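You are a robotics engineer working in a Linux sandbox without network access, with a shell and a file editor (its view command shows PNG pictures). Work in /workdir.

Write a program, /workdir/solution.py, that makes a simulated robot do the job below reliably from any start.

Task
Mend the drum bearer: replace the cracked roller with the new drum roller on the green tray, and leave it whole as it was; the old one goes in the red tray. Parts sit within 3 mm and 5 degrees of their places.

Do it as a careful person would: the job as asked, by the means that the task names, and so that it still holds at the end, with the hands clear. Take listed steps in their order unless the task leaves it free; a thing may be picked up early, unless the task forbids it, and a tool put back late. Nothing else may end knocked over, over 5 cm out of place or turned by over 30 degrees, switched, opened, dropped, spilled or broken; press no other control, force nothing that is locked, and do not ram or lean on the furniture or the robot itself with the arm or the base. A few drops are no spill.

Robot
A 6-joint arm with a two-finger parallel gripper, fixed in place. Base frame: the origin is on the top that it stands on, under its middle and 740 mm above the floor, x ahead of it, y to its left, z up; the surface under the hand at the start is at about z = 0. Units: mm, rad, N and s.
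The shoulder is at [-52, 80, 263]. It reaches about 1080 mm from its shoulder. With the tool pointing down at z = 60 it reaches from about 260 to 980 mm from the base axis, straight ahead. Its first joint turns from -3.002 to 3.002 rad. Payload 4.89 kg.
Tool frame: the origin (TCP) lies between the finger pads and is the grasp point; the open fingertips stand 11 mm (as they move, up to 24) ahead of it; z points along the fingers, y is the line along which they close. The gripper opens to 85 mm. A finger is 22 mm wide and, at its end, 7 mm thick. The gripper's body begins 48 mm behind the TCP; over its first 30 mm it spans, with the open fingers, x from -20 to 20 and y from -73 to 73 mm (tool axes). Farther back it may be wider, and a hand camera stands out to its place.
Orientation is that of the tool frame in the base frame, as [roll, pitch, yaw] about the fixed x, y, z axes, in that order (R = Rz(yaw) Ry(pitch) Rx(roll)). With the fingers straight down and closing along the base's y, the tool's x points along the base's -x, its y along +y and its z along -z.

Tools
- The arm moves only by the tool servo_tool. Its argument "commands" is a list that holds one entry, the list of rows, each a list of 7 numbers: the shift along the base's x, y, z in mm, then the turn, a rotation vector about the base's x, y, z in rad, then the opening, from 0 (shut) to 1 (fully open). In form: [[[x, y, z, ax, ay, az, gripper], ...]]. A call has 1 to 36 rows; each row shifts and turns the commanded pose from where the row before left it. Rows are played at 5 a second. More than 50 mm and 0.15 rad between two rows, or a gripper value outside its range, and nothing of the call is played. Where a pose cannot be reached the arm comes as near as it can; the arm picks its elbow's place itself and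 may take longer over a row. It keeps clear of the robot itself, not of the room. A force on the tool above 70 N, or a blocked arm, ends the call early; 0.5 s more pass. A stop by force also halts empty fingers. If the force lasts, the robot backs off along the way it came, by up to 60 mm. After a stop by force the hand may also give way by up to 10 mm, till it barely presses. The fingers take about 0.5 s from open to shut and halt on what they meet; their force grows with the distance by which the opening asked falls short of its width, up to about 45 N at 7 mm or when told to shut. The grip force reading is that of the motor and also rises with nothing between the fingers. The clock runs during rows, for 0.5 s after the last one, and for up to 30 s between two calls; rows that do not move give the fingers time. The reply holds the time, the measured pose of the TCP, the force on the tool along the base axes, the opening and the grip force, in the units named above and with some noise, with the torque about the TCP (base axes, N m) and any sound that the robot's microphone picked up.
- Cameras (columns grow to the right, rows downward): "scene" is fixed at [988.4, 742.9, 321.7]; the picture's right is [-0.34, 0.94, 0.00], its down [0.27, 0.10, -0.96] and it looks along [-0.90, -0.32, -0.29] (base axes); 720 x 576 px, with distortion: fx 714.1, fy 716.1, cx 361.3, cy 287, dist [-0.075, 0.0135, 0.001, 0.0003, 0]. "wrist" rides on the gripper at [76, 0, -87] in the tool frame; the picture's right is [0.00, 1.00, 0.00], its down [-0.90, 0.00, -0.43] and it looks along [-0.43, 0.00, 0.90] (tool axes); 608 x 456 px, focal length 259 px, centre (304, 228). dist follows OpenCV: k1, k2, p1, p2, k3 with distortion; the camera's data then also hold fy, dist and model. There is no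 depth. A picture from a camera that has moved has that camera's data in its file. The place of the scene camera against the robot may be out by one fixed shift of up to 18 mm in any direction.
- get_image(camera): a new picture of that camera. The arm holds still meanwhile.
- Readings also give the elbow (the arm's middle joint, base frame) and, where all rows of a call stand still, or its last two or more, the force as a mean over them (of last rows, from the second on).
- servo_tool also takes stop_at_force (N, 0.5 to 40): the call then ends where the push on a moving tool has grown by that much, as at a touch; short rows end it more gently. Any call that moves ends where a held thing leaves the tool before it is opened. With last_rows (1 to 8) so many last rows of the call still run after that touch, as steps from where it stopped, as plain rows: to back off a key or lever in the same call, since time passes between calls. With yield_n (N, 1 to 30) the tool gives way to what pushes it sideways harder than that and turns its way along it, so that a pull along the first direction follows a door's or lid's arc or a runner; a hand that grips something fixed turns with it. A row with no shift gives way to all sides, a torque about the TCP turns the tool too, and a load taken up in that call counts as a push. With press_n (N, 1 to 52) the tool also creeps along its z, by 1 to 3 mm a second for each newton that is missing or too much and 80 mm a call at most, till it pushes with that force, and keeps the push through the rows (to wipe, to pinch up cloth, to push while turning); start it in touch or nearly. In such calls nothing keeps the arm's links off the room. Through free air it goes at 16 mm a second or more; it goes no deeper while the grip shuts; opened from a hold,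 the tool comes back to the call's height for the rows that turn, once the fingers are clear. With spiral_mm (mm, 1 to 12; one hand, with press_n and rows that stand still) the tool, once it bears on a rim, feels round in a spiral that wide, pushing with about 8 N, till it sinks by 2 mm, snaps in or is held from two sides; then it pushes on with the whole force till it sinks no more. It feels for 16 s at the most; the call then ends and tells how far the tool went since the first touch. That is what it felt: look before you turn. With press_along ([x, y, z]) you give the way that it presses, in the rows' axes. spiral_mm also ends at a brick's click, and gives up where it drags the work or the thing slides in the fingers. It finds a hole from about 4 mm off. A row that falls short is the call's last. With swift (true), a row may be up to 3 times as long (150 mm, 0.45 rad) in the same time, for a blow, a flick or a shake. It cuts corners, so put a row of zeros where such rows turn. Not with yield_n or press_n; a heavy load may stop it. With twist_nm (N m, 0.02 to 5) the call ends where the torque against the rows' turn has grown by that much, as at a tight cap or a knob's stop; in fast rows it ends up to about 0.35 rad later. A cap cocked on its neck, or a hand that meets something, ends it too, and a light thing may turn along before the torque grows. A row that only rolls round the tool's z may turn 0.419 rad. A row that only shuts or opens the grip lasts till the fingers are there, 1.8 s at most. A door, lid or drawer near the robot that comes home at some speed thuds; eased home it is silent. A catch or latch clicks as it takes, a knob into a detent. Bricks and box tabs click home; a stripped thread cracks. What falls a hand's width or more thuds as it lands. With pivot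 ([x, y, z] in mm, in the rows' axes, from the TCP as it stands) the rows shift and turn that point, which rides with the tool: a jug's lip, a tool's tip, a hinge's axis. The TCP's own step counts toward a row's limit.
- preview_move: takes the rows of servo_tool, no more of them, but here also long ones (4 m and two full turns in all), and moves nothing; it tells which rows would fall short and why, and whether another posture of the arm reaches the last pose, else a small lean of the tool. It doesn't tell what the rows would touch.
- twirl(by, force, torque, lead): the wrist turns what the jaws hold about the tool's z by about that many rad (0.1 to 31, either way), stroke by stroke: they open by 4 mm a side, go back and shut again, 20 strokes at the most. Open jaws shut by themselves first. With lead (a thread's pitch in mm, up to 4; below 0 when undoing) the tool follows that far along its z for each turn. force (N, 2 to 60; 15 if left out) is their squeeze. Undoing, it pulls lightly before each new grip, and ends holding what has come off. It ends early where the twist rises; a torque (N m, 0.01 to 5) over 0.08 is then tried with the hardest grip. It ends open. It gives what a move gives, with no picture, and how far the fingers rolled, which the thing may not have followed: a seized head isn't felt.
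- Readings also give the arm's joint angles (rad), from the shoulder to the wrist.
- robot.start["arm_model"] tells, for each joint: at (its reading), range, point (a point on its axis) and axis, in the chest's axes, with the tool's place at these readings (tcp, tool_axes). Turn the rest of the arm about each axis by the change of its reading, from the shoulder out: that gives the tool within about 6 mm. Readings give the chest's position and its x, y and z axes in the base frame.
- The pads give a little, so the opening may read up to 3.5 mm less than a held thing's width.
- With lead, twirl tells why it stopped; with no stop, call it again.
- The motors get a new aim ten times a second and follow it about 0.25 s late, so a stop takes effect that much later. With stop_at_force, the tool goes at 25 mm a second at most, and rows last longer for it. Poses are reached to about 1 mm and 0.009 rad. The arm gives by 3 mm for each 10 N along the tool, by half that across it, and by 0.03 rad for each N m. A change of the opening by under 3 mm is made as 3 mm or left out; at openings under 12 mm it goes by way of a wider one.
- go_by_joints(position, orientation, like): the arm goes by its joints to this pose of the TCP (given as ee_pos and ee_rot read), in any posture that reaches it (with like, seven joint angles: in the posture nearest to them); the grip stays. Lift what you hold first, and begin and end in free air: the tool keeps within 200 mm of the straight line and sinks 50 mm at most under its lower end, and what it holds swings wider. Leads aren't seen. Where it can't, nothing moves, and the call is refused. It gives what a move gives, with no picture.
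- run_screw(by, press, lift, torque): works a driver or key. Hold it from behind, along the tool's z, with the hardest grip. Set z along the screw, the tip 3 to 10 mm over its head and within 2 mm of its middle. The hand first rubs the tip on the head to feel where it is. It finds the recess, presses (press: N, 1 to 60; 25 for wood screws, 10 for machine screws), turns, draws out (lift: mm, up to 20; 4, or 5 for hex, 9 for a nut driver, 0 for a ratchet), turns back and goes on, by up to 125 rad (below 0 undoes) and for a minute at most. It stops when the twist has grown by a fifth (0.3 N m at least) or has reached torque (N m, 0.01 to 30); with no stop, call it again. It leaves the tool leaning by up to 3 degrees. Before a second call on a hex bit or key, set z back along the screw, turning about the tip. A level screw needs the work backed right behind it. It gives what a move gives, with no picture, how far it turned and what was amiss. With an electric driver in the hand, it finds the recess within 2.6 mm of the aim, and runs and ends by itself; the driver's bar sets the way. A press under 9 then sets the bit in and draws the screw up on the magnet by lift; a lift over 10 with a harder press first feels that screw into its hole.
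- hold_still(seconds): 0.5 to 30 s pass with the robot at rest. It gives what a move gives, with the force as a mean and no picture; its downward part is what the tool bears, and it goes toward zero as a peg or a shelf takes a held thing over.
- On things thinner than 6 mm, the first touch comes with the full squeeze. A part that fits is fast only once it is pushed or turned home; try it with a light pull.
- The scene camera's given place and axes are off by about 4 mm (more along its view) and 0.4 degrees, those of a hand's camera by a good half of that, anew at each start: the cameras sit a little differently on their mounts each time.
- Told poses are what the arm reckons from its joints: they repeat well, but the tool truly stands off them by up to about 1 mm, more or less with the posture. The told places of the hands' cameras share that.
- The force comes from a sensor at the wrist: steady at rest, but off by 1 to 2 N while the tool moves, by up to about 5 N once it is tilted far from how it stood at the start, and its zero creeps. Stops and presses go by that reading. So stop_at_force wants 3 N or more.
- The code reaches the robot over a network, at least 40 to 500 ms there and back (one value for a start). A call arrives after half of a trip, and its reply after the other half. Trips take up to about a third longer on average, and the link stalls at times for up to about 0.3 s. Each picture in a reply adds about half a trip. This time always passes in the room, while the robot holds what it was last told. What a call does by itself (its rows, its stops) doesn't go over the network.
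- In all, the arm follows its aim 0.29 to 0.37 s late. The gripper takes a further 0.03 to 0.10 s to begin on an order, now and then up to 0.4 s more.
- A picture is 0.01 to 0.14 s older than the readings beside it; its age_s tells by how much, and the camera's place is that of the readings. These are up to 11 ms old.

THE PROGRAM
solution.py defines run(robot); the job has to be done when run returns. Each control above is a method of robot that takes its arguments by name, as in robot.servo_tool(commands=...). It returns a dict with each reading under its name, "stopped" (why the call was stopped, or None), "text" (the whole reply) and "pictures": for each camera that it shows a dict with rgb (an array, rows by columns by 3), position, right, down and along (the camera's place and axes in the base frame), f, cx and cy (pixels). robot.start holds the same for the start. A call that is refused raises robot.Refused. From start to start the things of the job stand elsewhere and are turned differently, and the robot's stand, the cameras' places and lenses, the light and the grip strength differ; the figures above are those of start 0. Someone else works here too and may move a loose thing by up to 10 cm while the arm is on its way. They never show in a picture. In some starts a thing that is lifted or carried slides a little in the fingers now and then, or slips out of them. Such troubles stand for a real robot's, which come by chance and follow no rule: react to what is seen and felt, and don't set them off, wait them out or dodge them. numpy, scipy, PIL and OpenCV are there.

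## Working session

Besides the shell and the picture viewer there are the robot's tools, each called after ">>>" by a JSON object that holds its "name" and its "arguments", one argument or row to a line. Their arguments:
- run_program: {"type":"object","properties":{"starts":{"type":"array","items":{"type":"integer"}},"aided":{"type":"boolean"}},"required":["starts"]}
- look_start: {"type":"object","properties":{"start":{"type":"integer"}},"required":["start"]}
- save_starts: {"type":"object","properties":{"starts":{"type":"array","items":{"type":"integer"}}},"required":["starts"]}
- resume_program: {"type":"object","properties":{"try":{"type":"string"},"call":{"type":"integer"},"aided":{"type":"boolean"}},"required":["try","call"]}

Start 0 reads:
time_s: 0.0
ee_pos: [222.6, 457.0, 280.9]
ee_rot: [-3.141, 0.0, 3.142]
wrist_force: [0.0, 0.0, 0.0]
wrist_torque: [0.0, 0.0, 0.0]
grip_width: 85.2
gripper_force: 0.0
joint angles: [0.949, 0.024, 0.0, 1.979, 2.005, 1.571, 0.949]
elbow: [61.0, 13.1, 687.7]
chest position: [-0.2, -0.0, 262.9]
chest axes: [[1.0, 0.0, 0.0], [0.0, 1.0, 0.0], [0.0, 0.0, 1.0]]
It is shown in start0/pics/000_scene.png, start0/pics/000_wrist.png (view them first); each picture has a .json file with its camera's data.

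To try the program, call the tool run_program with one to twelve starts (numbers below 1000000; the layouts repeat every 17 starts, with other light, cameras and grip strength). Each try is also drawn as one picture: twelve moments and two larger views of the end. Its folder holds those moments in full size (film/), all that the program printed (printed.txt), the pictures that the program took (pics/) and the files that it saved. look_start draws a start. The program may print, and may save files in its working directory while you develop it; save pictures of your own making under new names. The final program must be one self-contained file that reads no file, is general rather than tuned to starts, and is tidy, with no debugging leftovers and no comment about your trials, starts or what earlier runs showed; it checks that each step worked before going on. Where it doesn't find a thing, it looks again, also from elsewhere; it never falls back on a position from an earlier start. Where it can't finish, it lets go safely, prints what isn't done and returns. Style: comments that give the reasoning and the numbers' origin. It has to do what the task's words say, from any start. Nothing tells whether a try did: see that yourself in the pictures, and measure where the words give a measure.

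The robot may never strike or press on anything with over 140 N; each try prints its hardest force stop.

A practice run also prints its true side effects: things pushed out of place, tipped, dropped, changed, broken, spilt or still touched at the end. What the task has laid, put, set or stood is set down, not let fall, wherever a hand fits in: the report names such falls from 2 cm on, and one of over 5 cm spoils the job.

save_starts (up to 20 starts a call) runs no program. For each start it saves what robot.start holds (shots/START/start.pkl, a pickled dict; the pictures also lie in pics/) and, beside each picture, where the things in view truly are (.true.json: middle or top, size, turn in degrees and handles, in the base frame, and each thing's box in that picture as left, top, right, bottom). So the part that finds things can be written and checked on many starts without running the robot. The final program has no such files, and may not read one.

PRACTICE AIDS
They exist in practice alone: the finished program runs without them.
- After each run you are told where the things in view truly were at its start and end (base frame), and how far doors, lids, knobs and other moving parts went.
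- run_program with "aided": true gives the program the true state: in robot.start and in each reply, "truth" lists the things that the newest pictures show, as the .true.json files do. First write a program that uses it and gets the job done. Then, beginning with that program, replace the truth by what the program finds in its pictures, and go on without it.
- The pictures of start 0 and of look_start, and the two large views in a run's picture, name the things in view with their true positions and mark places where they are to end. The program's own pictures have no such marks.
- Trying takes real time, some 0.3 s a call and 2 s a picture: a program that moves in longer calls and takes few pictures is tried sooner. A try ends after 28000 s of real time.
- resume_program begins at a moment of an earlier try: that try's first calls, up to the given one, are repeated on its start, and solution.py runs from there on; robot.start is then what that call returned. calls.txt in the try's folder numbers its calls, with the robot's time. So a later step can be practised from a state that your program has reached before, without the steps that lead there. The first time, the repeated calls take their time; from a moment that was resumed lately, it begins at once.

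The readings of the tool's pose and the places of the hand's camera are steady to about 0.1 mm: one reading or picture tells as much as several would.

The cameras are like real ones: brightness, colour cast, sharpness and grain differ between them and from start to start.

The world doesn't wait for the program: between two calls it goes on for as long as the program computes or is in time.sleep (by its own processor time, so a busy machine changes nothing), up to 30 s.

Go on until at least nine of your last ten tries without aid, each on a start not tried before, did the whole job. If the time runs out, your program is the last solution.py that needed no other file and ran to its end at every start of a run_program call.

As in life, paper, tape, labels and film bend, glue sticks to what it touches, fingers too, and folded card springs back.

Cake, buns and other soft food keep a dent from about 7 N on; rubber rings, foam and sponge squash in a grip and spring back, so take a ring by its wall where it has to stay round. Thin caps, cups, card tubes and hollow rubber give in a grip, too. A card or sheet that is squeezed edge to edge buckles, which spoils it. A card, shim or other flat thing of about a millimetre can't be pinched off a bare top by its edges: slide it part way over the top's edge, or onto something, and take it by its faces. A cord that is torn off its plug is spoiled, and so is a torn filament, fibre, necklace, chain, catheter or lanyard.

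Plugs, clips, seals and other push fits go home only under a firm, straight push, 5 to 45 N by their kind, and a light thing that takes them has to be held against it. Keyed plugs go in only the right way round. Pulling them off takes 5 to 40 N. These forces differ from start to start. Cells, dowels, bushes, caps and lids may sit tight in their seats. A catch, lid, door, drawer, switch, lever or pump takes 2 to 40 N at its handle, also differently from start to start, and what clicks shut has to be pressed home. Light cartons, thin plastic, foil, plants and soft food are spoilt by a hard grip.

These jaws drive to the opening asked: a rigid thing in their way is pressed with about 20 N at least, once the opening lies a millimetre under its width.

```bash
cd /workdir; ls -laR . | head -50; cat start0/pics/*.json; nproc; free -g; python3 -c "import cv2, scipy, numpy; print(cv2.__version__, scipy.__version__, numpy.__version__)"; pip list 2>/dev/null
```

```text
.:
total 16
drwxr-xr-x  4 agent agent 4096 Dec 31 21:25 .
drwxr-xr-x 22 root  root  4096 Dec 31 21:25 ..
drwxr-xr-x  2 agent agent 4096 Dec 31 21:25 pics
drwxr-xr-x  3 agent agent 4096 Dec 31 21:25 start0

./pics:
total 8
drwxr-xr-x 2 agent agent 4096 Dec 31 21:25 .
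drwxr-xr-x 4 agent agent 4096 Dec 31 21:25 ..

./start0:
total 12
drwxr-xr-x 3 agent agent 4096 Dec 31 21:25 .
drwxr-xr-x 4 agent agent 4096 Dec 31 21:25 ..
drwxr-xr-x 2 agent agent 4096 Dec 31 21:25 pics

./start0/pics:
total 900
drwxr-xr-x 2 agent agent   4096 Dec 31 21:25 .
drwxr-xr-x 3 agent agent   4096 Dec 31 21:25 ..
-rw-r--r-- 1 agent agent    270 Jan  1  1970 000_scene.json
-rw-r--r-- 1 agent agent 515352 Jan  1  1970 000_scene.png
-rw-r--r-- 1 agent agent    192 Jan  1  1970 000_wrist.json
-rw-r--r-- 1 agent agent 386071 Jan  1  1970 000_wrist.png
{"position": [988.4, 742.9, 321.7], "right": [-0.3356, 0.942, 0.0], "down": [0.2745, 0.0978, -0.9566], "along": [-0.9011, -0.3211, -0.2914], "f": 714.1, "cx": 361.3, "cy": 287.0, "fy": 716.1, "dist": [-0.075, 0.0135, 0.001, 0.0003, 0], "model": "radial", "age_s": 0.061}{"position": [146.6, 457.1, 368.8], "right": [-0.0008, 1.0, 0.0003], "down": [0.9024, 0.0006, 0.4308], "along": [0.4308, 0.0007, -0.9025], "f": 259.2, "cx": 304.0, "cy": 228.0, "age_s": 0.044}2
               total        used        free      shared  buff/cache   available
Mem:               3           0           3           0           0           3
Swap:              0           0           0
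4.12.0 1.16.1 2.3.5
```

View /workdir/start0/pics/000_scene.png

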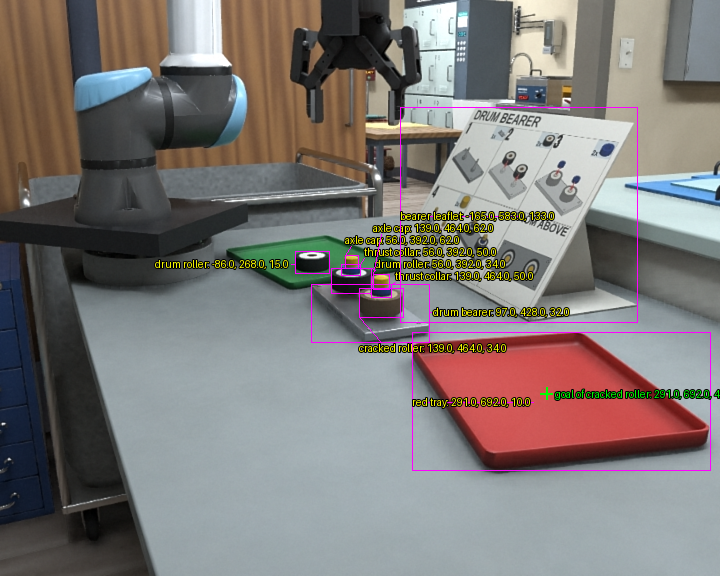

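View /workdir/start0/pics/000_wrist.png

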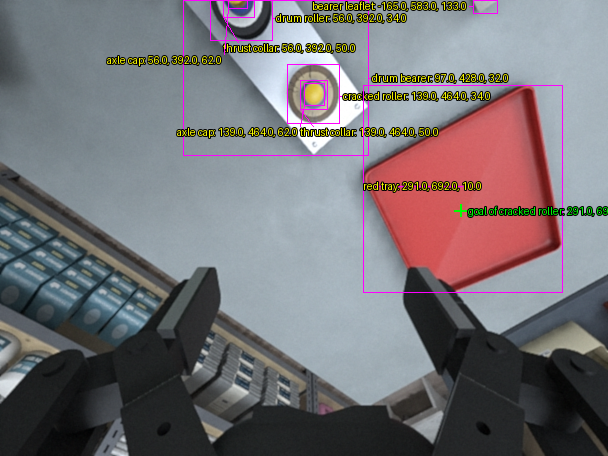

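>>> {"name": "save_starts", "arguments": {
  "starts": [0,1,2,3,4,5,6,7,8,9,10,11,12,13,14,15,16]
}}

```text
shots/0: start.pkl, pics/000_scene.true.json, pics/000_wrist.true.json
shots/1: start.pkl, pics/000_scene.true.json, pics/000_wrist.true.json
shots/2: start.pkl, pics/000_scene.true.json, pics/000_wrist.true.json
shots/3: start.pkl, pics/000_scene.true.json, pics/000_wrist.true.json
shots/4: start.pkl, pics/000_scene.true.json, pics/000_wrist.true.json
shots/5: start.pkl, pics/000_scene.true.json, pics/000_wrist.true.json
shots/6: start.pkl, pics/000_scene.true.json, pics/000_wrist.true.json
shots/7: start.pkl, pics/000_scene.true.json, pics/000_wrist.true.json
shots/8: start.pkl, pics/000_scene.true.json, pics/000_wrist.true.json
shots/9: start.pkl, pics/000_scene.true.json, pics/000_wrist.true.json
shots/10: start.pkl, pics/000_scene.true.json, pics/000_wrist.true.json
shots/11: start.pkl, pics/000_scene.true.json, pics/000_wrist.true.json
shots/12: start.pkl, pics/000_scene.true.json, pics/000_wrist.true.json
shots/13: start.pkl, pics/000_scene.true.json, pics/000_wrist.true.json
shots/14: start.pkl, pics/000_scene.true.json, pics/000_wrist.true.json
shots/15: start.pkl, pics/000_scene.true.json, pics/000_wrist.true.json
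shots/16: start.pkl, pics/000_scene.true.json, pics/000_wrist.true.json
```

```bash
cd /workdir; ls -R shots/0; cat shots/0/pics/000_scene.true.json; echo; cat shots/0/pics/000_wrist.true.json; python3 -c "
import pickle
d=pickle.load(open('shots/0/start.pkl','rb'))
for k,v in d.items():
    if k=='pictures':
        for c,p in v.items(): print(c,{a:(b if a!='rgb' else b.shape) for a,b in p.items()})
    else: print(k,repr(v))
"
```

```text
shots/0:
pics
start.pkl

shots/0/pics:
000_scene.json
000_scene.png
000_scene.true.json
000_wrist.json
000_wrist.png
000_wrist.true.json
{"time_s": 0.0, "things": [{"name": "drum bearer", "centre": [97.0, 428.0, 32.0], "size": [220.0, 90.0, 64.0], "yaw": 41.0, "tilt": 0, "foot_top_z": [0.0, 64.0], "box": [311, 284, 429, 342]}, {"name": "drum roller", "centre": [56.0, 392.0, 34.0], "size": [58.0, 58.0, 22.0], "yaw": 41.0, "tilt": 0, "foot_top_z": [23.0, 45.0], "box": [331, 268, 371, 293]}, {"name": "thrust collar", "centre": [56.0, 392.0, 50.0], "size": [28.0, 28.0, 10.0], "yaw": 41.0, "tilt": 0, "foot_top_z": [45.0, 55.0], "box": [341, 264, 360, 275]}, {"name": "drum roller", "centre": [-86.0, 268.0, 15.0], "size": [58.0, 58.0, 22.0], "yaw": 53.0, "tilt": 0, "foot_top_z": [4.0, 26.0], "box": [295, 251, 329, 273]}, {"name": "thrust collar", "centre": [139.0, 464.0, 50.0], "size": [28.0, 28.0, 10.0], "yaw": 41.0, "tilt": 0, "foot_top_z": [45.0, 55.0], "box": [371, 284, 391, 297]}, {"name": "axle cap", "centre": [56.0, 392.0, 62.0], "size": [20.0, 20.0, 14.0], "yaw": 41.0, "tilt": 0, "foot_top_z": [55.0, 69.0], "box": [345, 255, 358, 268]}, {"name": "axle cap", "centre": [139.0, 464.0, 62.0], "size": [20.0, 20.0, 14.0], "yaw": 41.0, "tilt": 0, "foot_top_z": [55.0, 69.0], "box": [373, 274, 389, 289]}, {"name": "cracked roller", "centre":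 [139.0, 464.0, 34.0], "size": [58.0, 58.0, 22.0], "yaw": 41.0, "tilt": 0, "foot_top_z": [23.0, 45.0], "box": [359, 288, 403, 317]}, {"name": "bearer scrap", "top": [291.0, 692.0, 4.0], "size": [254.0, 214.0], "yaw": 30.0}, {"name": "red tray", "centre": [291.0, 692.0, 10.0], "size": [260.0, 220.0, 20.0], "yaw": 30.0, "tilt": 0, "foot_top_z": [0.0, 20.0], "box": [412, 332, 710, 470]}, {"name": "bearer leaflet", "centre": [-165.0, 583.0, 133.0], "size": [420.0, 193.0, 265.0], "yaw": 41.0, "tilt": 0, "foot_top_z": [0.0, 265.0], "box": [400, 107, 637, 322]}]}
{"time_s": 0.0, "things": [{"name": "drum bearer", "centre": [97.0, 428.0, 32.0], "size": [220.0, 90.0, 64.0], "yaw": 41.0, "tilt": 0, "foot_top_z": [0.0, 64.0], "box": [183, 0, 368, 155]}, {"name": "drum roller", "centre": [56.0, 392.0, 34.0], "size": [58.0, 58.0, 22.0], "yaw": 41.0, "tilt": 0, "foot_top_z": [23.0, 45.0], "box": [210, 0, 272, 40]}, {"name": "thrust collar", "centre": [56.0, 392.0, 50.0], "size": [28.0, 28.0, 10.0], "yaw": 41.0, "tilt": 0, "foot_top_z": [45.0, 55.0], "box": [223, 0, 254, 17]}, {"name": "drum roller", "centre": [-86.0, 268.0, 15.0], "size": [58.0, 58.0, 22.0], "yaw": 53.0, "tilt": 0, "foot_top_z": [4.0, 26.0]}, {"name": "thrust collar", "centre": [139.0, 464.0, 50.0], "size": [28.0, 28.0, 10.0], "yaw": 41.0, "tilt": 0, "foot_top_z": [45.0, 55.0], "box": [300, 80, 327, 109]}, {"name": "axle cap", "centre": [56.0, 392.0, 62.0], "size": [20.0, 20.0, 14.0], "yaw": 41.0, "tilt": 0, "foot_top_z": [55.0, 69.0], "box": [228, 0, 247, 8]}, {"name": "axle cap", "centre": [139.0, 464.0, 62.0], "size": [20.0, 20.0, 14.0], "yaw": 41.0, "tilt": 0, "foot_top_z": [55.0, 69.0], "box": [304, 83, 324, 105]}, {"name": "cracked roller", "centre": [139.0, 464.0, 34.0], "size": [58.0, 58.0, 22.0], "yaw": 41.0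, "tilt": 0, "foot_top_z": [23.0, 45.0], "box": [287, 64, 339, 123]}, {"name": "bearer scrap", "top": [291.0, 692.0, 4.0], "size": [254.0, 214.0], "yaw": 30.0}, {"name": "red tray", "centre": [291.0, 692.0, 10.0], "size": [260.0, 220.0, 20.0], "yaw": 30.0, "tilt": 0, "foot_top_z": [0.0, 20.0], "box": [363, 85, 562, 292]}, {"name": "bearer leaflet", "centre": [-165.0, 583.0, 133.0], "size": [420.0, 193.0, 265.0], "yaw": 41.0, "tilt": 0, "foot_top_z": [0.0, 265.0], "box": [473, 0, 497, 13]}]}stopped None
text 'time_s: 0.0\nee_pos: [222.6, 457.0, 280.9]\nee_rot: [-3.141, 0.0, 3.142]\nwrist_force: [0.0, 0.0, 0.0]\nwrist_torque: [0.0, 0.0, 0.0]\ngrip_width: 85.2\ngripper_force: 0.0\njoint angles: [0.949, 0.024, 0.0, 1.979, 2.005, 1.571, 0.949]\nelbow: [61.0, 13.1, 687.7]\nchest position: [-0.2, -0.0, 262.9]\nchest axes: [[1.0, 0.0, 0.0], [0.0, 1.0, 0.0], [0.0, 0.0, 1.0]]'
time_s 0.0
ee_pos [222.6, 457.0, 280.9]
ee_rot [-3.141, 0.0, 3.142]
wrist_force [0.0, 0.0, 0.0]
wrist_torque [0.0, 0.0, 0.0]
grip_width 85.2
gripper_force 0.0
joint angles [0.949, 0.024, 0.0, 1.979, 2.005, 1.571, 0.949]
elbow [61.0, 13.1, 687.7]
chest position [-0.2, -0.0, 262.9]
chest axes [[1.0, 0.0, 0.0], [0.0, 1.0, 0.0], [0.0, 0.0, 1.0]]
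scene {'position': array([988.4, 742.9, 321.7]), 'right': array([-0.3356,  0.942 ,  0.    ]), 'down': array([ 0.2745,  0.0978, -0.9566]), 'along': array([-0.9011, -0.3211, -0.2914]), 'f': 714.1, 'cx': 361.3, 'cy': 287.0, 'fy': 716.1, 'dist': array([-0.075 ,  0.0135,  0.001 ,  0.0003,  0.    ]), 'model': 'radial', 'age_s': 0.061, 'rgb': (576, 720, 3)}
wrist {'position': array([146.6, 457.1, 368.8]), 'right': array([-8.e-04,  1.e+00,  3.e-04]), 'down': array([9.024e-01, 6.000e-04, 4.308e-01]), 'along': array([ 4.308e-01,  7.000e-04, -9.025e-01]), 'f': 259.2, 'cx': 304.0, 'cy': 228.0, 'age_s': 0.044, 'rgb': (456, 608, 3)}
arm_model {'at': [0.94911, 0.02531, 0.0, 1.9799, 2.00486, 1.57097, 0.94911], 'range': [[-2.96706, 2.96706], [-1.65806, 1.95477], [0.0, 0.0], [0.03491, 2.86234], [-1.15192, 4.76475], [-2.96706, 2.96706], [-3.05433, 3.05433]], 'point': [[60.0, 0.0, 0.0], [-52.2, 80.4, 0.0], [-52.2, 80.4, 0.0], [60.6, 12.8, 424.9], [267.7, 301.9, 259.9], [164.4, 375.8, 259.9], [222.7, 457.1, 159.9]], 'axis': [[0.0, 0.0, 1.0], [-0.8129, 0.5824, 0.0], [0.0, 0.0, 0.0], [-0.8129, 0.5824, 0.0], [0.8129, -0.5824, 0.0], [-0.5824, -0.8129, 0.0004], [-0.0001, -0.0004, -1.0]], 'slides': [False, False, False, False, False, False, False], 'tcp': [222.6, 457.0, 17.8], 'tool_axes': [[-1.0, 0.0, 0.0001], [0.0, 1.0, -0.0004], [-0.0001, -0.0004, -1.0]]}
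```

```bash
cd /workdir; mkdir -p v; python3 -c "
from PIL import Image
import numpy as np
for cam,(w,h) in (('scene',(480,384)),('wrist',(456,342))):
  for part,rng in enumerate((range(0,9),range(9,17))):
    M=Image.new('RGB',(w*3,h*3))
    for i,s in enumerate(rng):
        im=Image.open(f'shots/{s}/pics/000_{cam}.png').resize((w,h),Image.LANCZOS)
        M.paste(im,((i%3)*w,(i//3)*h))
    M.save(f'v/{cam}{part}.png')
"
```

```text
(no output)
```

View /workdir/v/scene0.png

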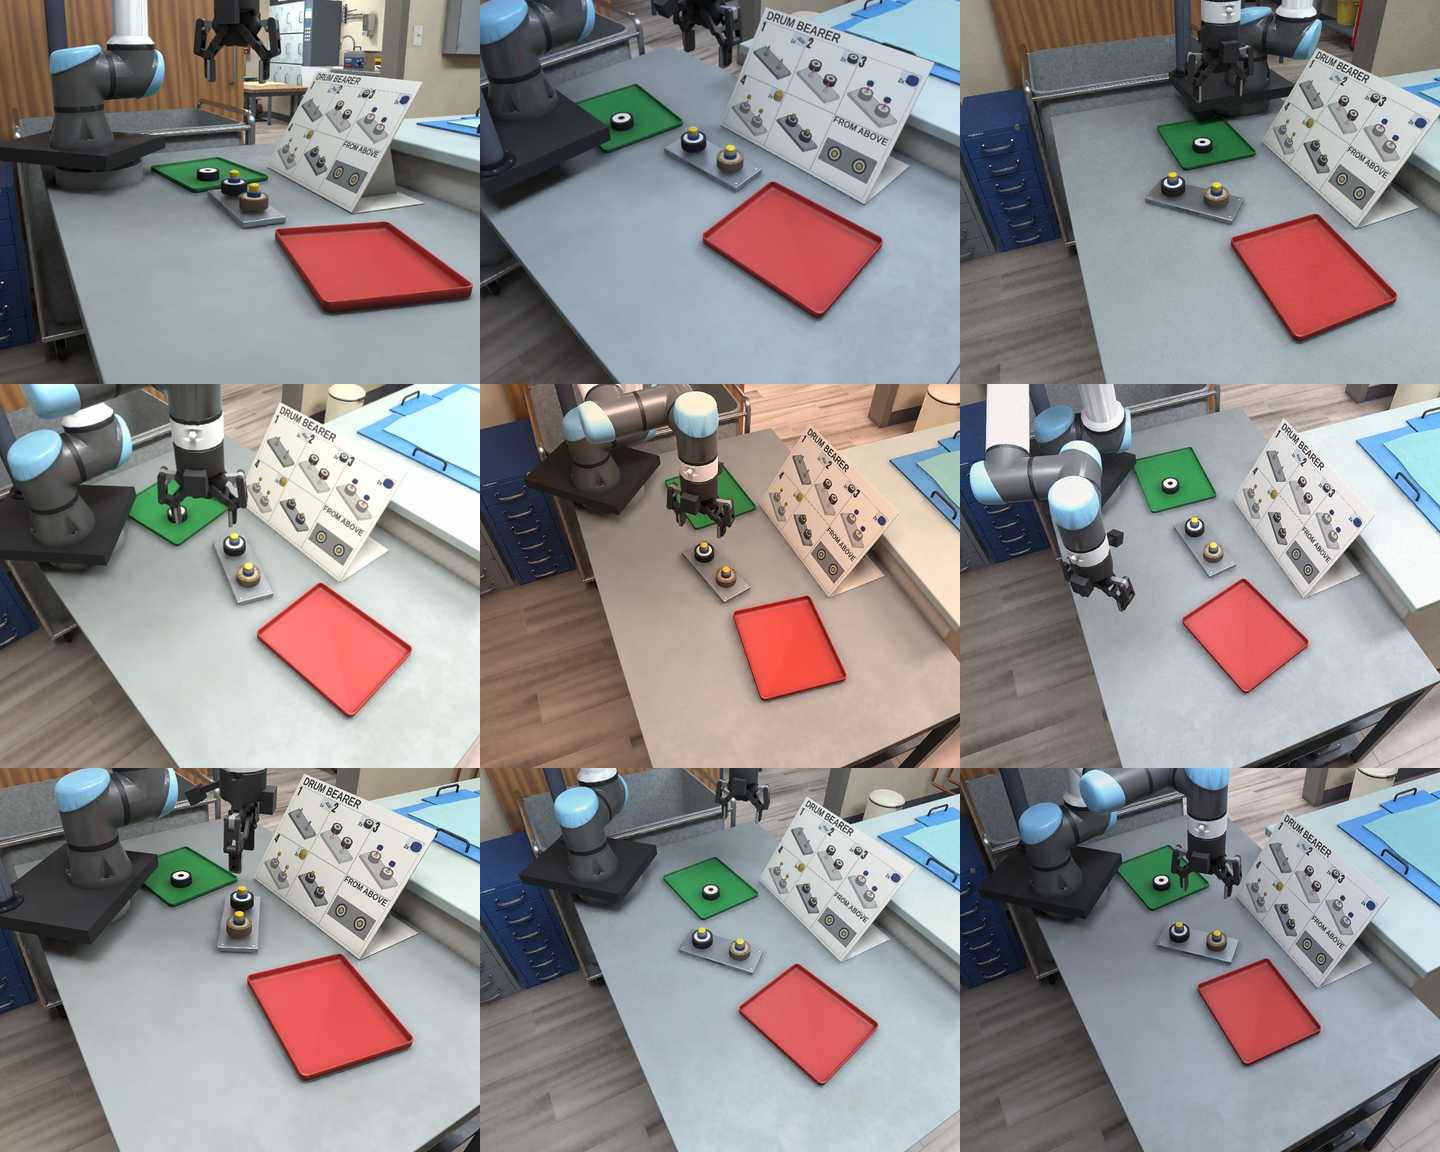

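View /workdir/v/scene1.png

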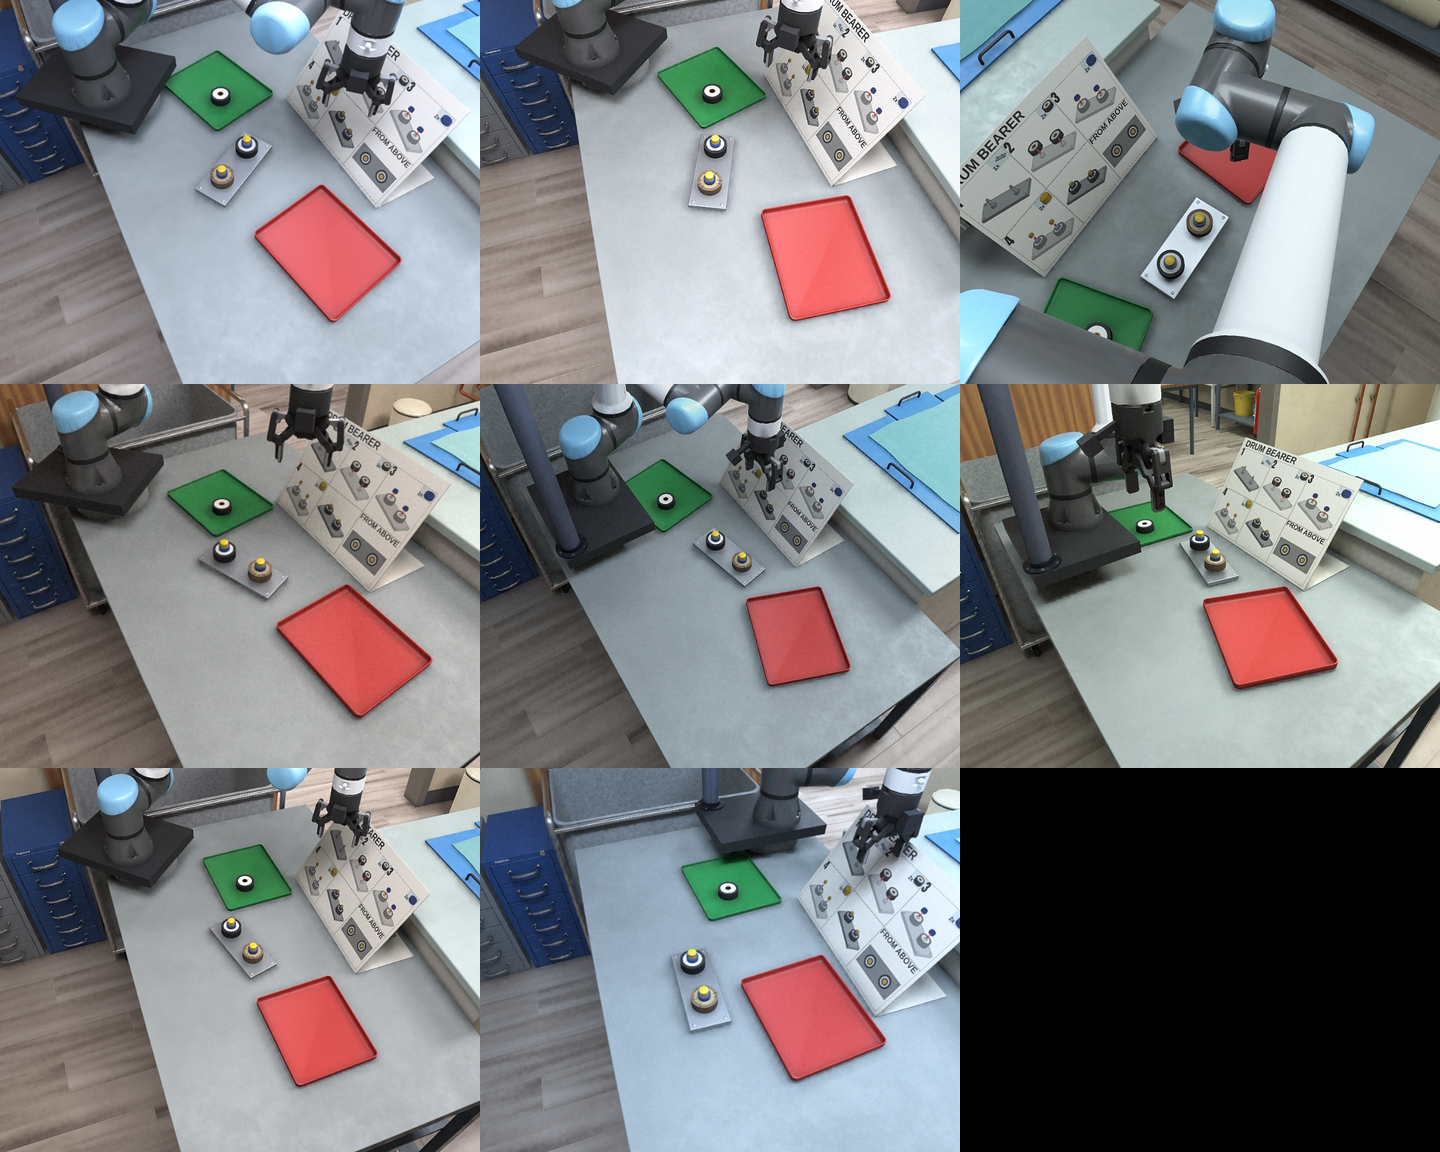

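View /workdir/v/wrist0.png

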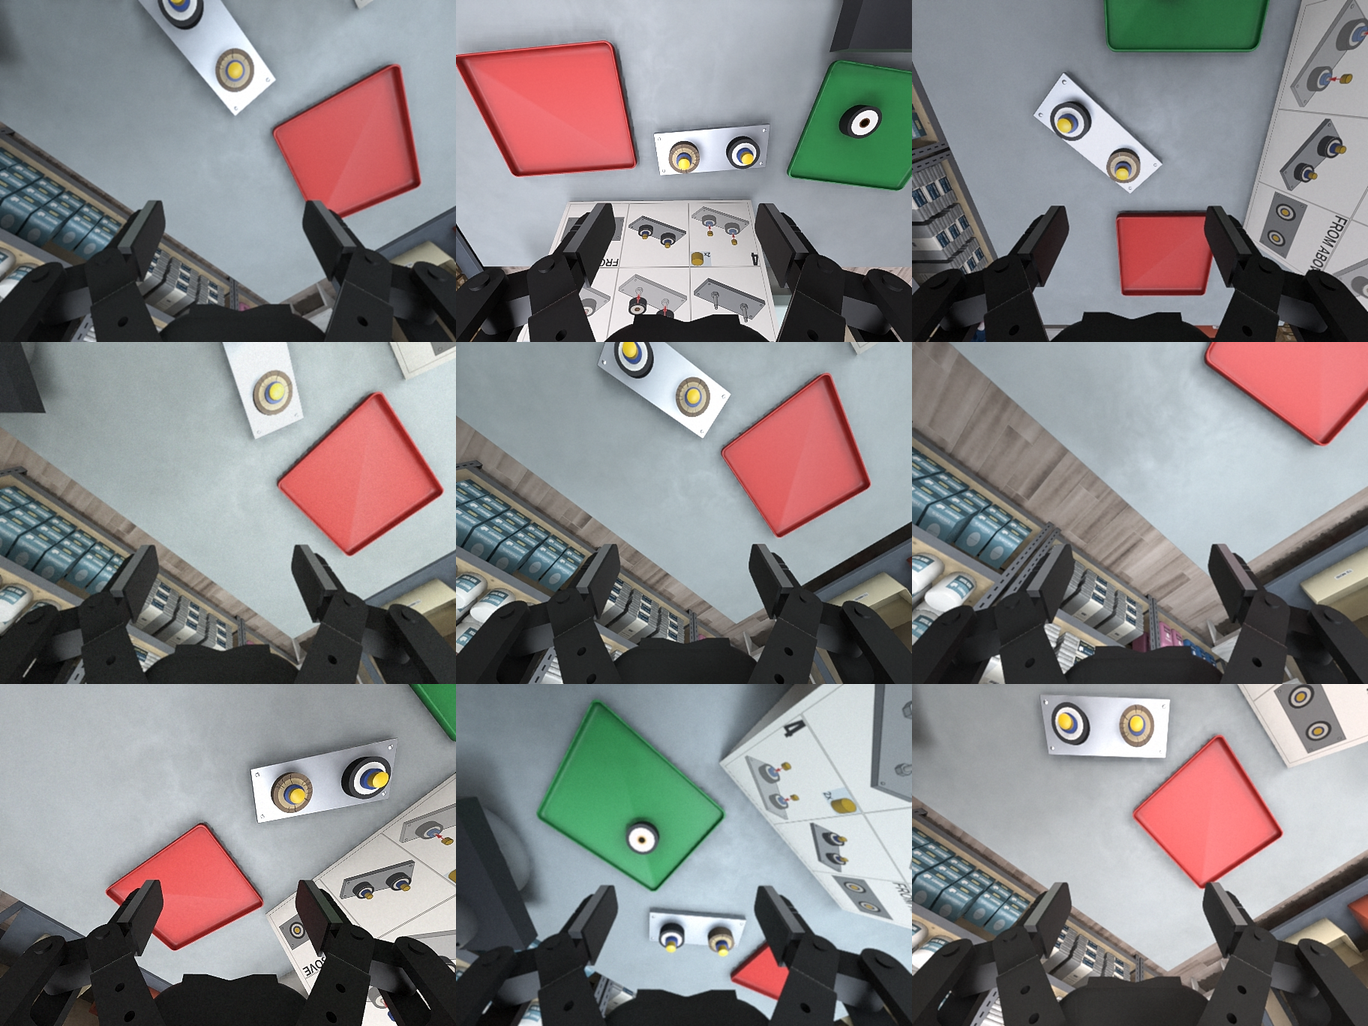

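View /workdir/v/wrist1.png

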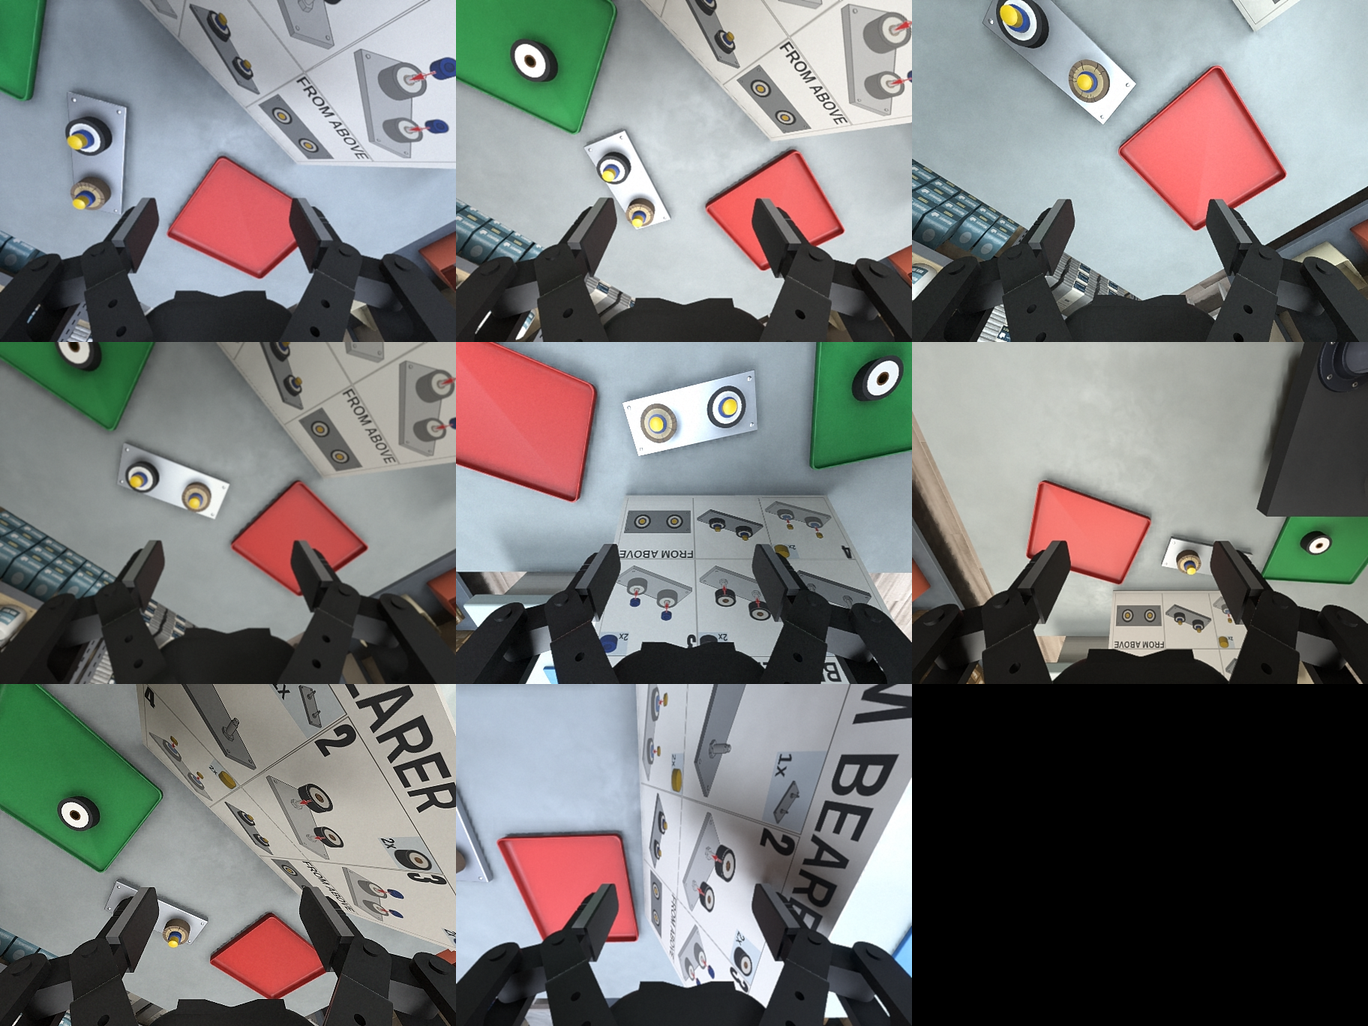

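```bash
cd /workdir; python3 -c "
import json,pickle,numpy as np
for s in range(17):
    d=pickle.load(open(f'shots/{s}/start.pkl','rb'))
    t=json.load(open(f'shots/{s}/pics/000_scene.true.json'))['things']
    print('==',s,d['ee_pos'],d['ee_rot'],d['joint angles'],d['chest position'])
    w=d['pictures']['wrist']; sc=d['pictures']['scene']
    from scipy.spatial.transform import Rotation as R
    M=R.from_euler('xyz',d['ee_rot']).as_matrix()
    print('  wrist',np.round(M.T@(w['position']-d['ee_pos']),1),np.round(M.T@w['along'],3),np.round(M.T@w['right'],3),w['f'],w['rgb'].shape,w.get('dist'),w.get('model'),'scene',sc['position'],sc['f'],sc['rgb'].shape,sc.get('model'))
    print('  ','; '.join(f\"{x['name']} {[int(v) for v in x['centre']]} {int(x['yaw'])}\" for x in t if 'centre' in x and x['name'] not in ('thrust collar','axle cap')))
"; python3 -c "
import json
S=set()
for s in range(17):
    for x in json.load(open(f'/workdir/shots/{s}/pics/000_scene.true.json'))['things']:
        S.add((x['name'],tuple(x['size'])))
print(sorted(S))"
```

```text
== 0 [222.6, 457.0, 280.9] [-3.141, 0.0, 3.142] [0.949, 0.024, 0.0, 1.979, 2.005, 1.571, 0.949] [-0.2, -0.0, 262.9]
  wrist [ 76.    0.1 -87.9] [-0.431  0.001  0.902] [ 0.     1.    -0.001] 259.2 (456, 608, 3) None None scene [988.4 742.9 321.7] 714.1 (576, 720, 3) radial
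   drum bearer [97, 428, 32] 41; drum roller [56, 392, 34] 41; drum roller [-86, 268, 15] 53; cracked roller [139, 464, 34] 41; red tray [291, 692, 10] 30; bearer leaflet [-165, 583, 133] 41
== 1 [257.8, -414.1, 295.6] [3.14, 0.0, -3.141] [-1.421, -0.054, 0.0, 2.016, 1.962, 1.571, -1.422] [-0.0, -0.1, 262.8]
  wrist [ 75.9   0.2 -88.3] [-0.431 -0.     0.903] [0.002 1.    0.001] 259.2 (456, 608, 3) None None scene [-248.7 -975.1  617.1] 689.9 (576, 720, 3) radial
   drum bearer [314, -360, 32] -85; drum roller [310, -305, 34] -85; drum roller [256, -90, 15] -98; cracked roller [319, -415, 34] -85; bearer leaflet [534, -470, 133] -89; red tray [250, -649, 10] -85
== 2 [461.6, -282.5, 258.1] [-3.142, 0.0, 3.141] [-0.89, 0.066, 0.0, 2.002, 2.068, 1.571, -0.89] [0.1, 0.0, 262.8]
  wrist [ 75.3   0.1 -87.9] [-0.432  0.     0.902] [0.001 1.    0.001] 259.2 (456, 608, 3) None None scene [1220.3 -624.2  602.2] 611.0 (576, 720, 3) radial
   drum bearer [483, -348, 32] 46; drum roller [444, -388, 34] 46; drum roller [258, -239, 15] 0; cracked roller [521, -309, 34] 46; green tray [218, -219, 7] 0; bearer leaflet [494, 40, 133] 1; red tray [773, -221, 10] 0
== 3 [238.0, 389.9, 296.6] [3.142, 0.0, 3.141] [0.826, -0.134, 0.0, 2.086, 1.951, 1.571, 0.826] [-0.0, -0.0, 262.8]
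  wrist [ 76.3   0.1 -88.1] [-0.43   0.002  0.903] [ 0.001  1.    -0.002] 259.2 (456, 608, 3) None None scene [785.2 510.7 741.3] 608.9 (576, 720, 3) radial
   drum bearer [73, 440, 32] 23; drum roller [23, 418, 34] 23; drum roller [-116, 241, 15] 55; cracked roller [124, 461, 34] 23; red tray [283, 656, 10] 47
== 4 [330.3, 496.4, 327.7] [3.142, 0.0, -3.14] [0.833, 0.173, 0.0, 1.686, 1.859, 1.571, 0.831] [-0.1, -0.1, 263.0]
  wrist [ 75.5   0.2 -88.3] [-0.431  0.003  0.902] [ 0.002  1.    -0.003] 259.2 (456, 608, 3) None None scene [1005.9  824.6 1054.8] 714.1 (576, 720, 3) radial
   drum bearer [189, 464, 32] 58; drum roller [160, 417, 34] 58; cracked roller [219, 510, 34] 58; red tray [345, 732, 10] 38
== 5 [487.4, 402.6, 282.1] [-3.141, 0.0, -3.141] [0.525, 0.26, 0.0, 1.702, 1.962, 1.571, 0.525] [0.1, -0.2, 263.1]
  wrist [ 75.5  -0.  -88.1] [-0.43   0.001  0.903] [-0.001  1.    -0.002] 259.2 (456, 608, 3) None None scene [ 902.2  805.4 1085.7] 714.1 (576, 720, 3) radial
   drum bearer [70, 448, 32] 53; drum roller [37, 404, 34] 53; drum roller [-115, 251, 15] 43; cracked roller [103, 492, 34] 53; red tray [298, 660, 10] 61
== 6 [441.1, -125.8, 257.7] [-3.14, 0.0, -3.138] [-0.658, -0.162, 0.0, 2.218, 2.056, 1.573, -0.661] [-0.1, -0.0, 263.0]
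  wrist [ 76.5  -0.3 -87.9] [-0.43   0.001  0.903] [ 0.     1.    -0.001] 259.2 (456, 608, 3) None None scene [ 606.1 -813.4  600.9] 663.1 (576, 720, 3) radial
   drum bearer [400, 24, 32] -79; drum roller [389, 78, 34] -79; drum roller [195, 169, 15] -36; cracked roller [410, -30, 34] -79; red tray [626, -216, 10] -55; bearer leaflet [596, 172, 133] -43
== 7 [-87.4, 424.3, 263.3] [-3.142, -0.002, -3.14] [1.602, -0.042, 0.0, 2.098, 2.054, 1.569, 1.6] [-0.0, 0.1, 263.1]
  wrist [ 75.7   0.1 -87.7] [-0.431 -0.001  0.902] [0.    1.    0.001] 259.2 (456, 608, 3) None None scene [856.3 641.8 758.4] 551.0 (576, 720, 3) radial
   drum bearer [194, 449, 32] 84; drum roller [188, 394, 34] 84; drum roller [-38, 346, 15] 50; cracked roller [199, 504, 34] 84; green tray [-78, 328, 7] 50; bearer leaflet [-81, 694, 133] 45
== 8 [229.8, 501.7, 331.8] [3.141, 0.0, -3.141] [0.99, 0.087, 0.0, 1.775, 1.862, 1.571, 0.99] [0.2, -0.1, 263.0]
  wrist [ 75.6   0.1 -88.2] [-0.431  0.001  0.902] [-0.001  1.    -0.002] 259.2 (456, 608, 3) None None scene [981.5 706.8 995.4] 714.1 (576, 720, 3) radial
   drum bearer [98, 444, 32] 88; drum roller [97, 389, 34] 88; drum roller [-118, 259, 15] 50; cracked roller [100, 499, 34] 88; red tray [274, 653, 10] 42; bearer leaflet [-54, 716, 133] 45
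== 9 [69.7, 617.7, 243.5] [-3.141, 0.0, 3.141] [1.337, 0.367, 0.0, 1.665, 2.032, 1.571, 1.335] [0.1, -0.2, 263.1]
  wrist [ 75.2   0.  -88.1] [-0.43   0.     0.903] [ 0.001  1.    -0.   ] 259.2 (456, 608, 3) None None scene [710.2 585.1 841.6] 610.7 (576, 720, 3) radial
   drum bearer [130, 388, 32] -15; drum roller [77, 402, 34] -15; drum roller [-92, 271, 15] 60; cracked roller [183, 373, 34] -15; bearer leaflet [-77, 664, 133] 46; red tray [279, 654, 10] 56
== 10 [73.3, 570.0, 279.4] [3.141, 0.0, 3.142] [1.311, 0.225, 0.0, 1.754, 1.979, 1.571, 1.311] [0.1, 0.0, 262.9]
  wrist [ 75.3   0.2 -88.1] [-0.428 -0.     0.904] [0.001 1.    0.001] 259.2 (456, 608, 3) None None scene [714.3 741.4 839.1] 614.3 (576, 720, 3) radial
   drum bearer [205, 458, 32] 21; drum roller [154, 438, 34] 21; drum roller [-23, 333, 15] 62; cracked roller [256, 478, 34] 21; bearer leaflet [-104, 646, 133] 48; green tray [-59, 307, 7] 62; red tray [290, 779, 10] 39
== 11 [216.6, 553.4, 269.3] [-3.141, 0.0, -3.14] [1.059, 0.244, 0.0, 1.758, 2.004, 1.571, 1.058] [0.1, -0.1, 263.1]
  wrist [ 76.    0.1 -87.8] [-0.431  0.002  0.902] [-0.001  1.    -0.002] 259.2 (456, 608, 3) None None scene [106.3 161.5 961.1] 673.2 (576, 720, 3) radial
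   drum bearer [110, 436, 32] 48; drum roller [73, 395, 34] 48; drum roller [-95, 272, 15] 62; cracked roller [147, 476, 34] 48; red tray [290, 675, 10] 41; bearer leaflet [-133, 635, 133] 47
== 12 [154.3, 580.5, 310.0] [-3.141, -0.002, -3.14] [1.18, 0.239, 0.0, 1.653, 1.892, 1.569, 1.178] [-0.1, 0.2, 263.0]
  wrist [ 75.5   0.1 -87.9] [-0.431  0.001  0.902] [ 0.001  1.    -0.001] 259.2 (456, 608, 3) None None scene [899.7 665.5 728.7] 610.8 (576, 720, 3) radial
   drum bearer [197, 467, 32] 68; drum roller [177, 416, 34] 68; drum roller [-26, 345, 15] 54; cracked roller [218, 518, 34] 68; bearer leaflet [-29, 704, 133] 45; red tray [353, 753, 10] 49
== 13 [388.2, -388.7, 297.6] [-3.14, 0.0, -3.141] [-1.136, 0.065, 0.0, 1.894, 1.958, 1.571, -1.136] [0.0, -0.1, 263.0]
  wrist [ 75.4  -0.1 -88.3] [-0.43   0.     0.903] [-0.001  1.    -0.001] 259.2 (456, 608, 3) None None scene [ -178.  -1098.2  1130.8] 714.1 (576, 720, 3) radial
   drum bearer [304, -378, 32] -78; drum roller [293, -324, 34] -78; drum roller [253, -85, 15] -78; cracked roller [316, -432, 34] -78; bearer leaflet [547, -304, 133] -90; red tray [316, -693, 10] -111
== 14 [63.9, -443.9, 333.2] [3.141, 0.0, 3.142] [-1.868, -0.126, 0.0, 1.979, 1.854, 1.571, -1.868] [-0.2, -0.0, 262.9]
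  wrist [ 75.4   0.2 -87.6] [-0.431  0.001  0.903] [-0.     1.    -0.002] 259.2 (456, 608, 3) None None scene [-196.9 -988.5  593.2] 564.2 (576, 720, 3) radial
   drum bearer [324, -271, 32] -103; drum roller [337, -217, 34] -103; drum roller [268, -10, 15] -94; cracked roller [311, -324, 34] -103; red tray [258, -576, 10] -112
== 15 [-51.9, 617.8, 277.5] [-3.142, 0.001, 3.141] [1.534, 0.356, 0.0, 1.587, 1.941, 1.571, 1.534] [0.0, -0.1, 263.0]
  wrist [ 75.8  -0.3 -88.5] [-0.43  -0.     0.903] [-0.  1.  0.] 259.2 (456, 608, 3) None None scene [ 987.   827.7 1057.9] 714.1 (576, 720, 3) radial
   drum bearer [193, 454, 32] 59; drum roller [164, 407, 34] 59; drum roller [-44, 354, 15] 46; cracked roller [221, 501, 34] 59; bearer leaflet [-73, 699, 133] 45; green tray [-86, 339, 7] 46
== 16 [524.8, 7.4, 250.9] [-3.141, 0.0, 3.14] [-0.276, 0.012, 0.0, 2.08, 2.093, 1.571, -0.274] [-0.1, -0.1, 263.1]
  wrist [ 75.3   0.1 -88. ] [-0.432  0.001  0.902] [ 0.001  1.    -0.   ] 259.2 (456, 608, 3) None None scene [1075.8 -558.1  708.1] 584.5 (576, 720, 3) radial
   drum bearer [551, -415, 32] -4; drum roller [496, -412, 34] -4; drum roller [257, -235, 15] 2; cracked roller [606, -419, 34] -4; bearer leaflet [551, 29, 133] -3; red tray [697, -210, 10] 2
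[('axle cap', (20.0, 20.0, 14.0)), ('bearer leaflet', (420.0, 193.0, 265.0)), ('bearer scrap', (254.0, 214.0)), ('cracked roller', (58.0, 58.0, 22.0)), ('drum bearer', (220.0, 90.0, 64.0)), ('drum roller', (58.0, 58.0, 22.0)), ('green tray', (260.0, 220.0, 14.0)), ('red tray', (260.0, 220.0, 20.0)), ('thrust collar', (28.0, 28.0, 10.0))]
```

```bash
cd /workdir; python3 -c "
from PIL import Image
a=Image.open('shots/1/pics/000_scene.png').crop((350,0,700,320)).resize((1050,960),Image.LANCZOS); a.save('v/a.png')
M=Image.new('RGB',(1400,900))
M.paste(Image.open('shots/13/pics/000_wrist.png').crop((210,20,420,160)).resize((840,560),Image.LANCZOS),(0,0))
M.paste(Image.open('shots/10/pics/000_wrist.png').crop((50,30,160,130)).resize((550,500),Image.LANCZOS),(845,0))
M.paste(Image.open('shots/1/pics/000_scene.png').crop((270,180,430,290)).resize((480,330),Image.LANCZOS),(0,565))
M.paste(Image.open('shots/0/pics/000_scene.png').crop((280,240,440,350)).resize((480,330),Image.LANCZOS),(490,565))
M.save('v/b.png')
"
```

```text
(no output)
```

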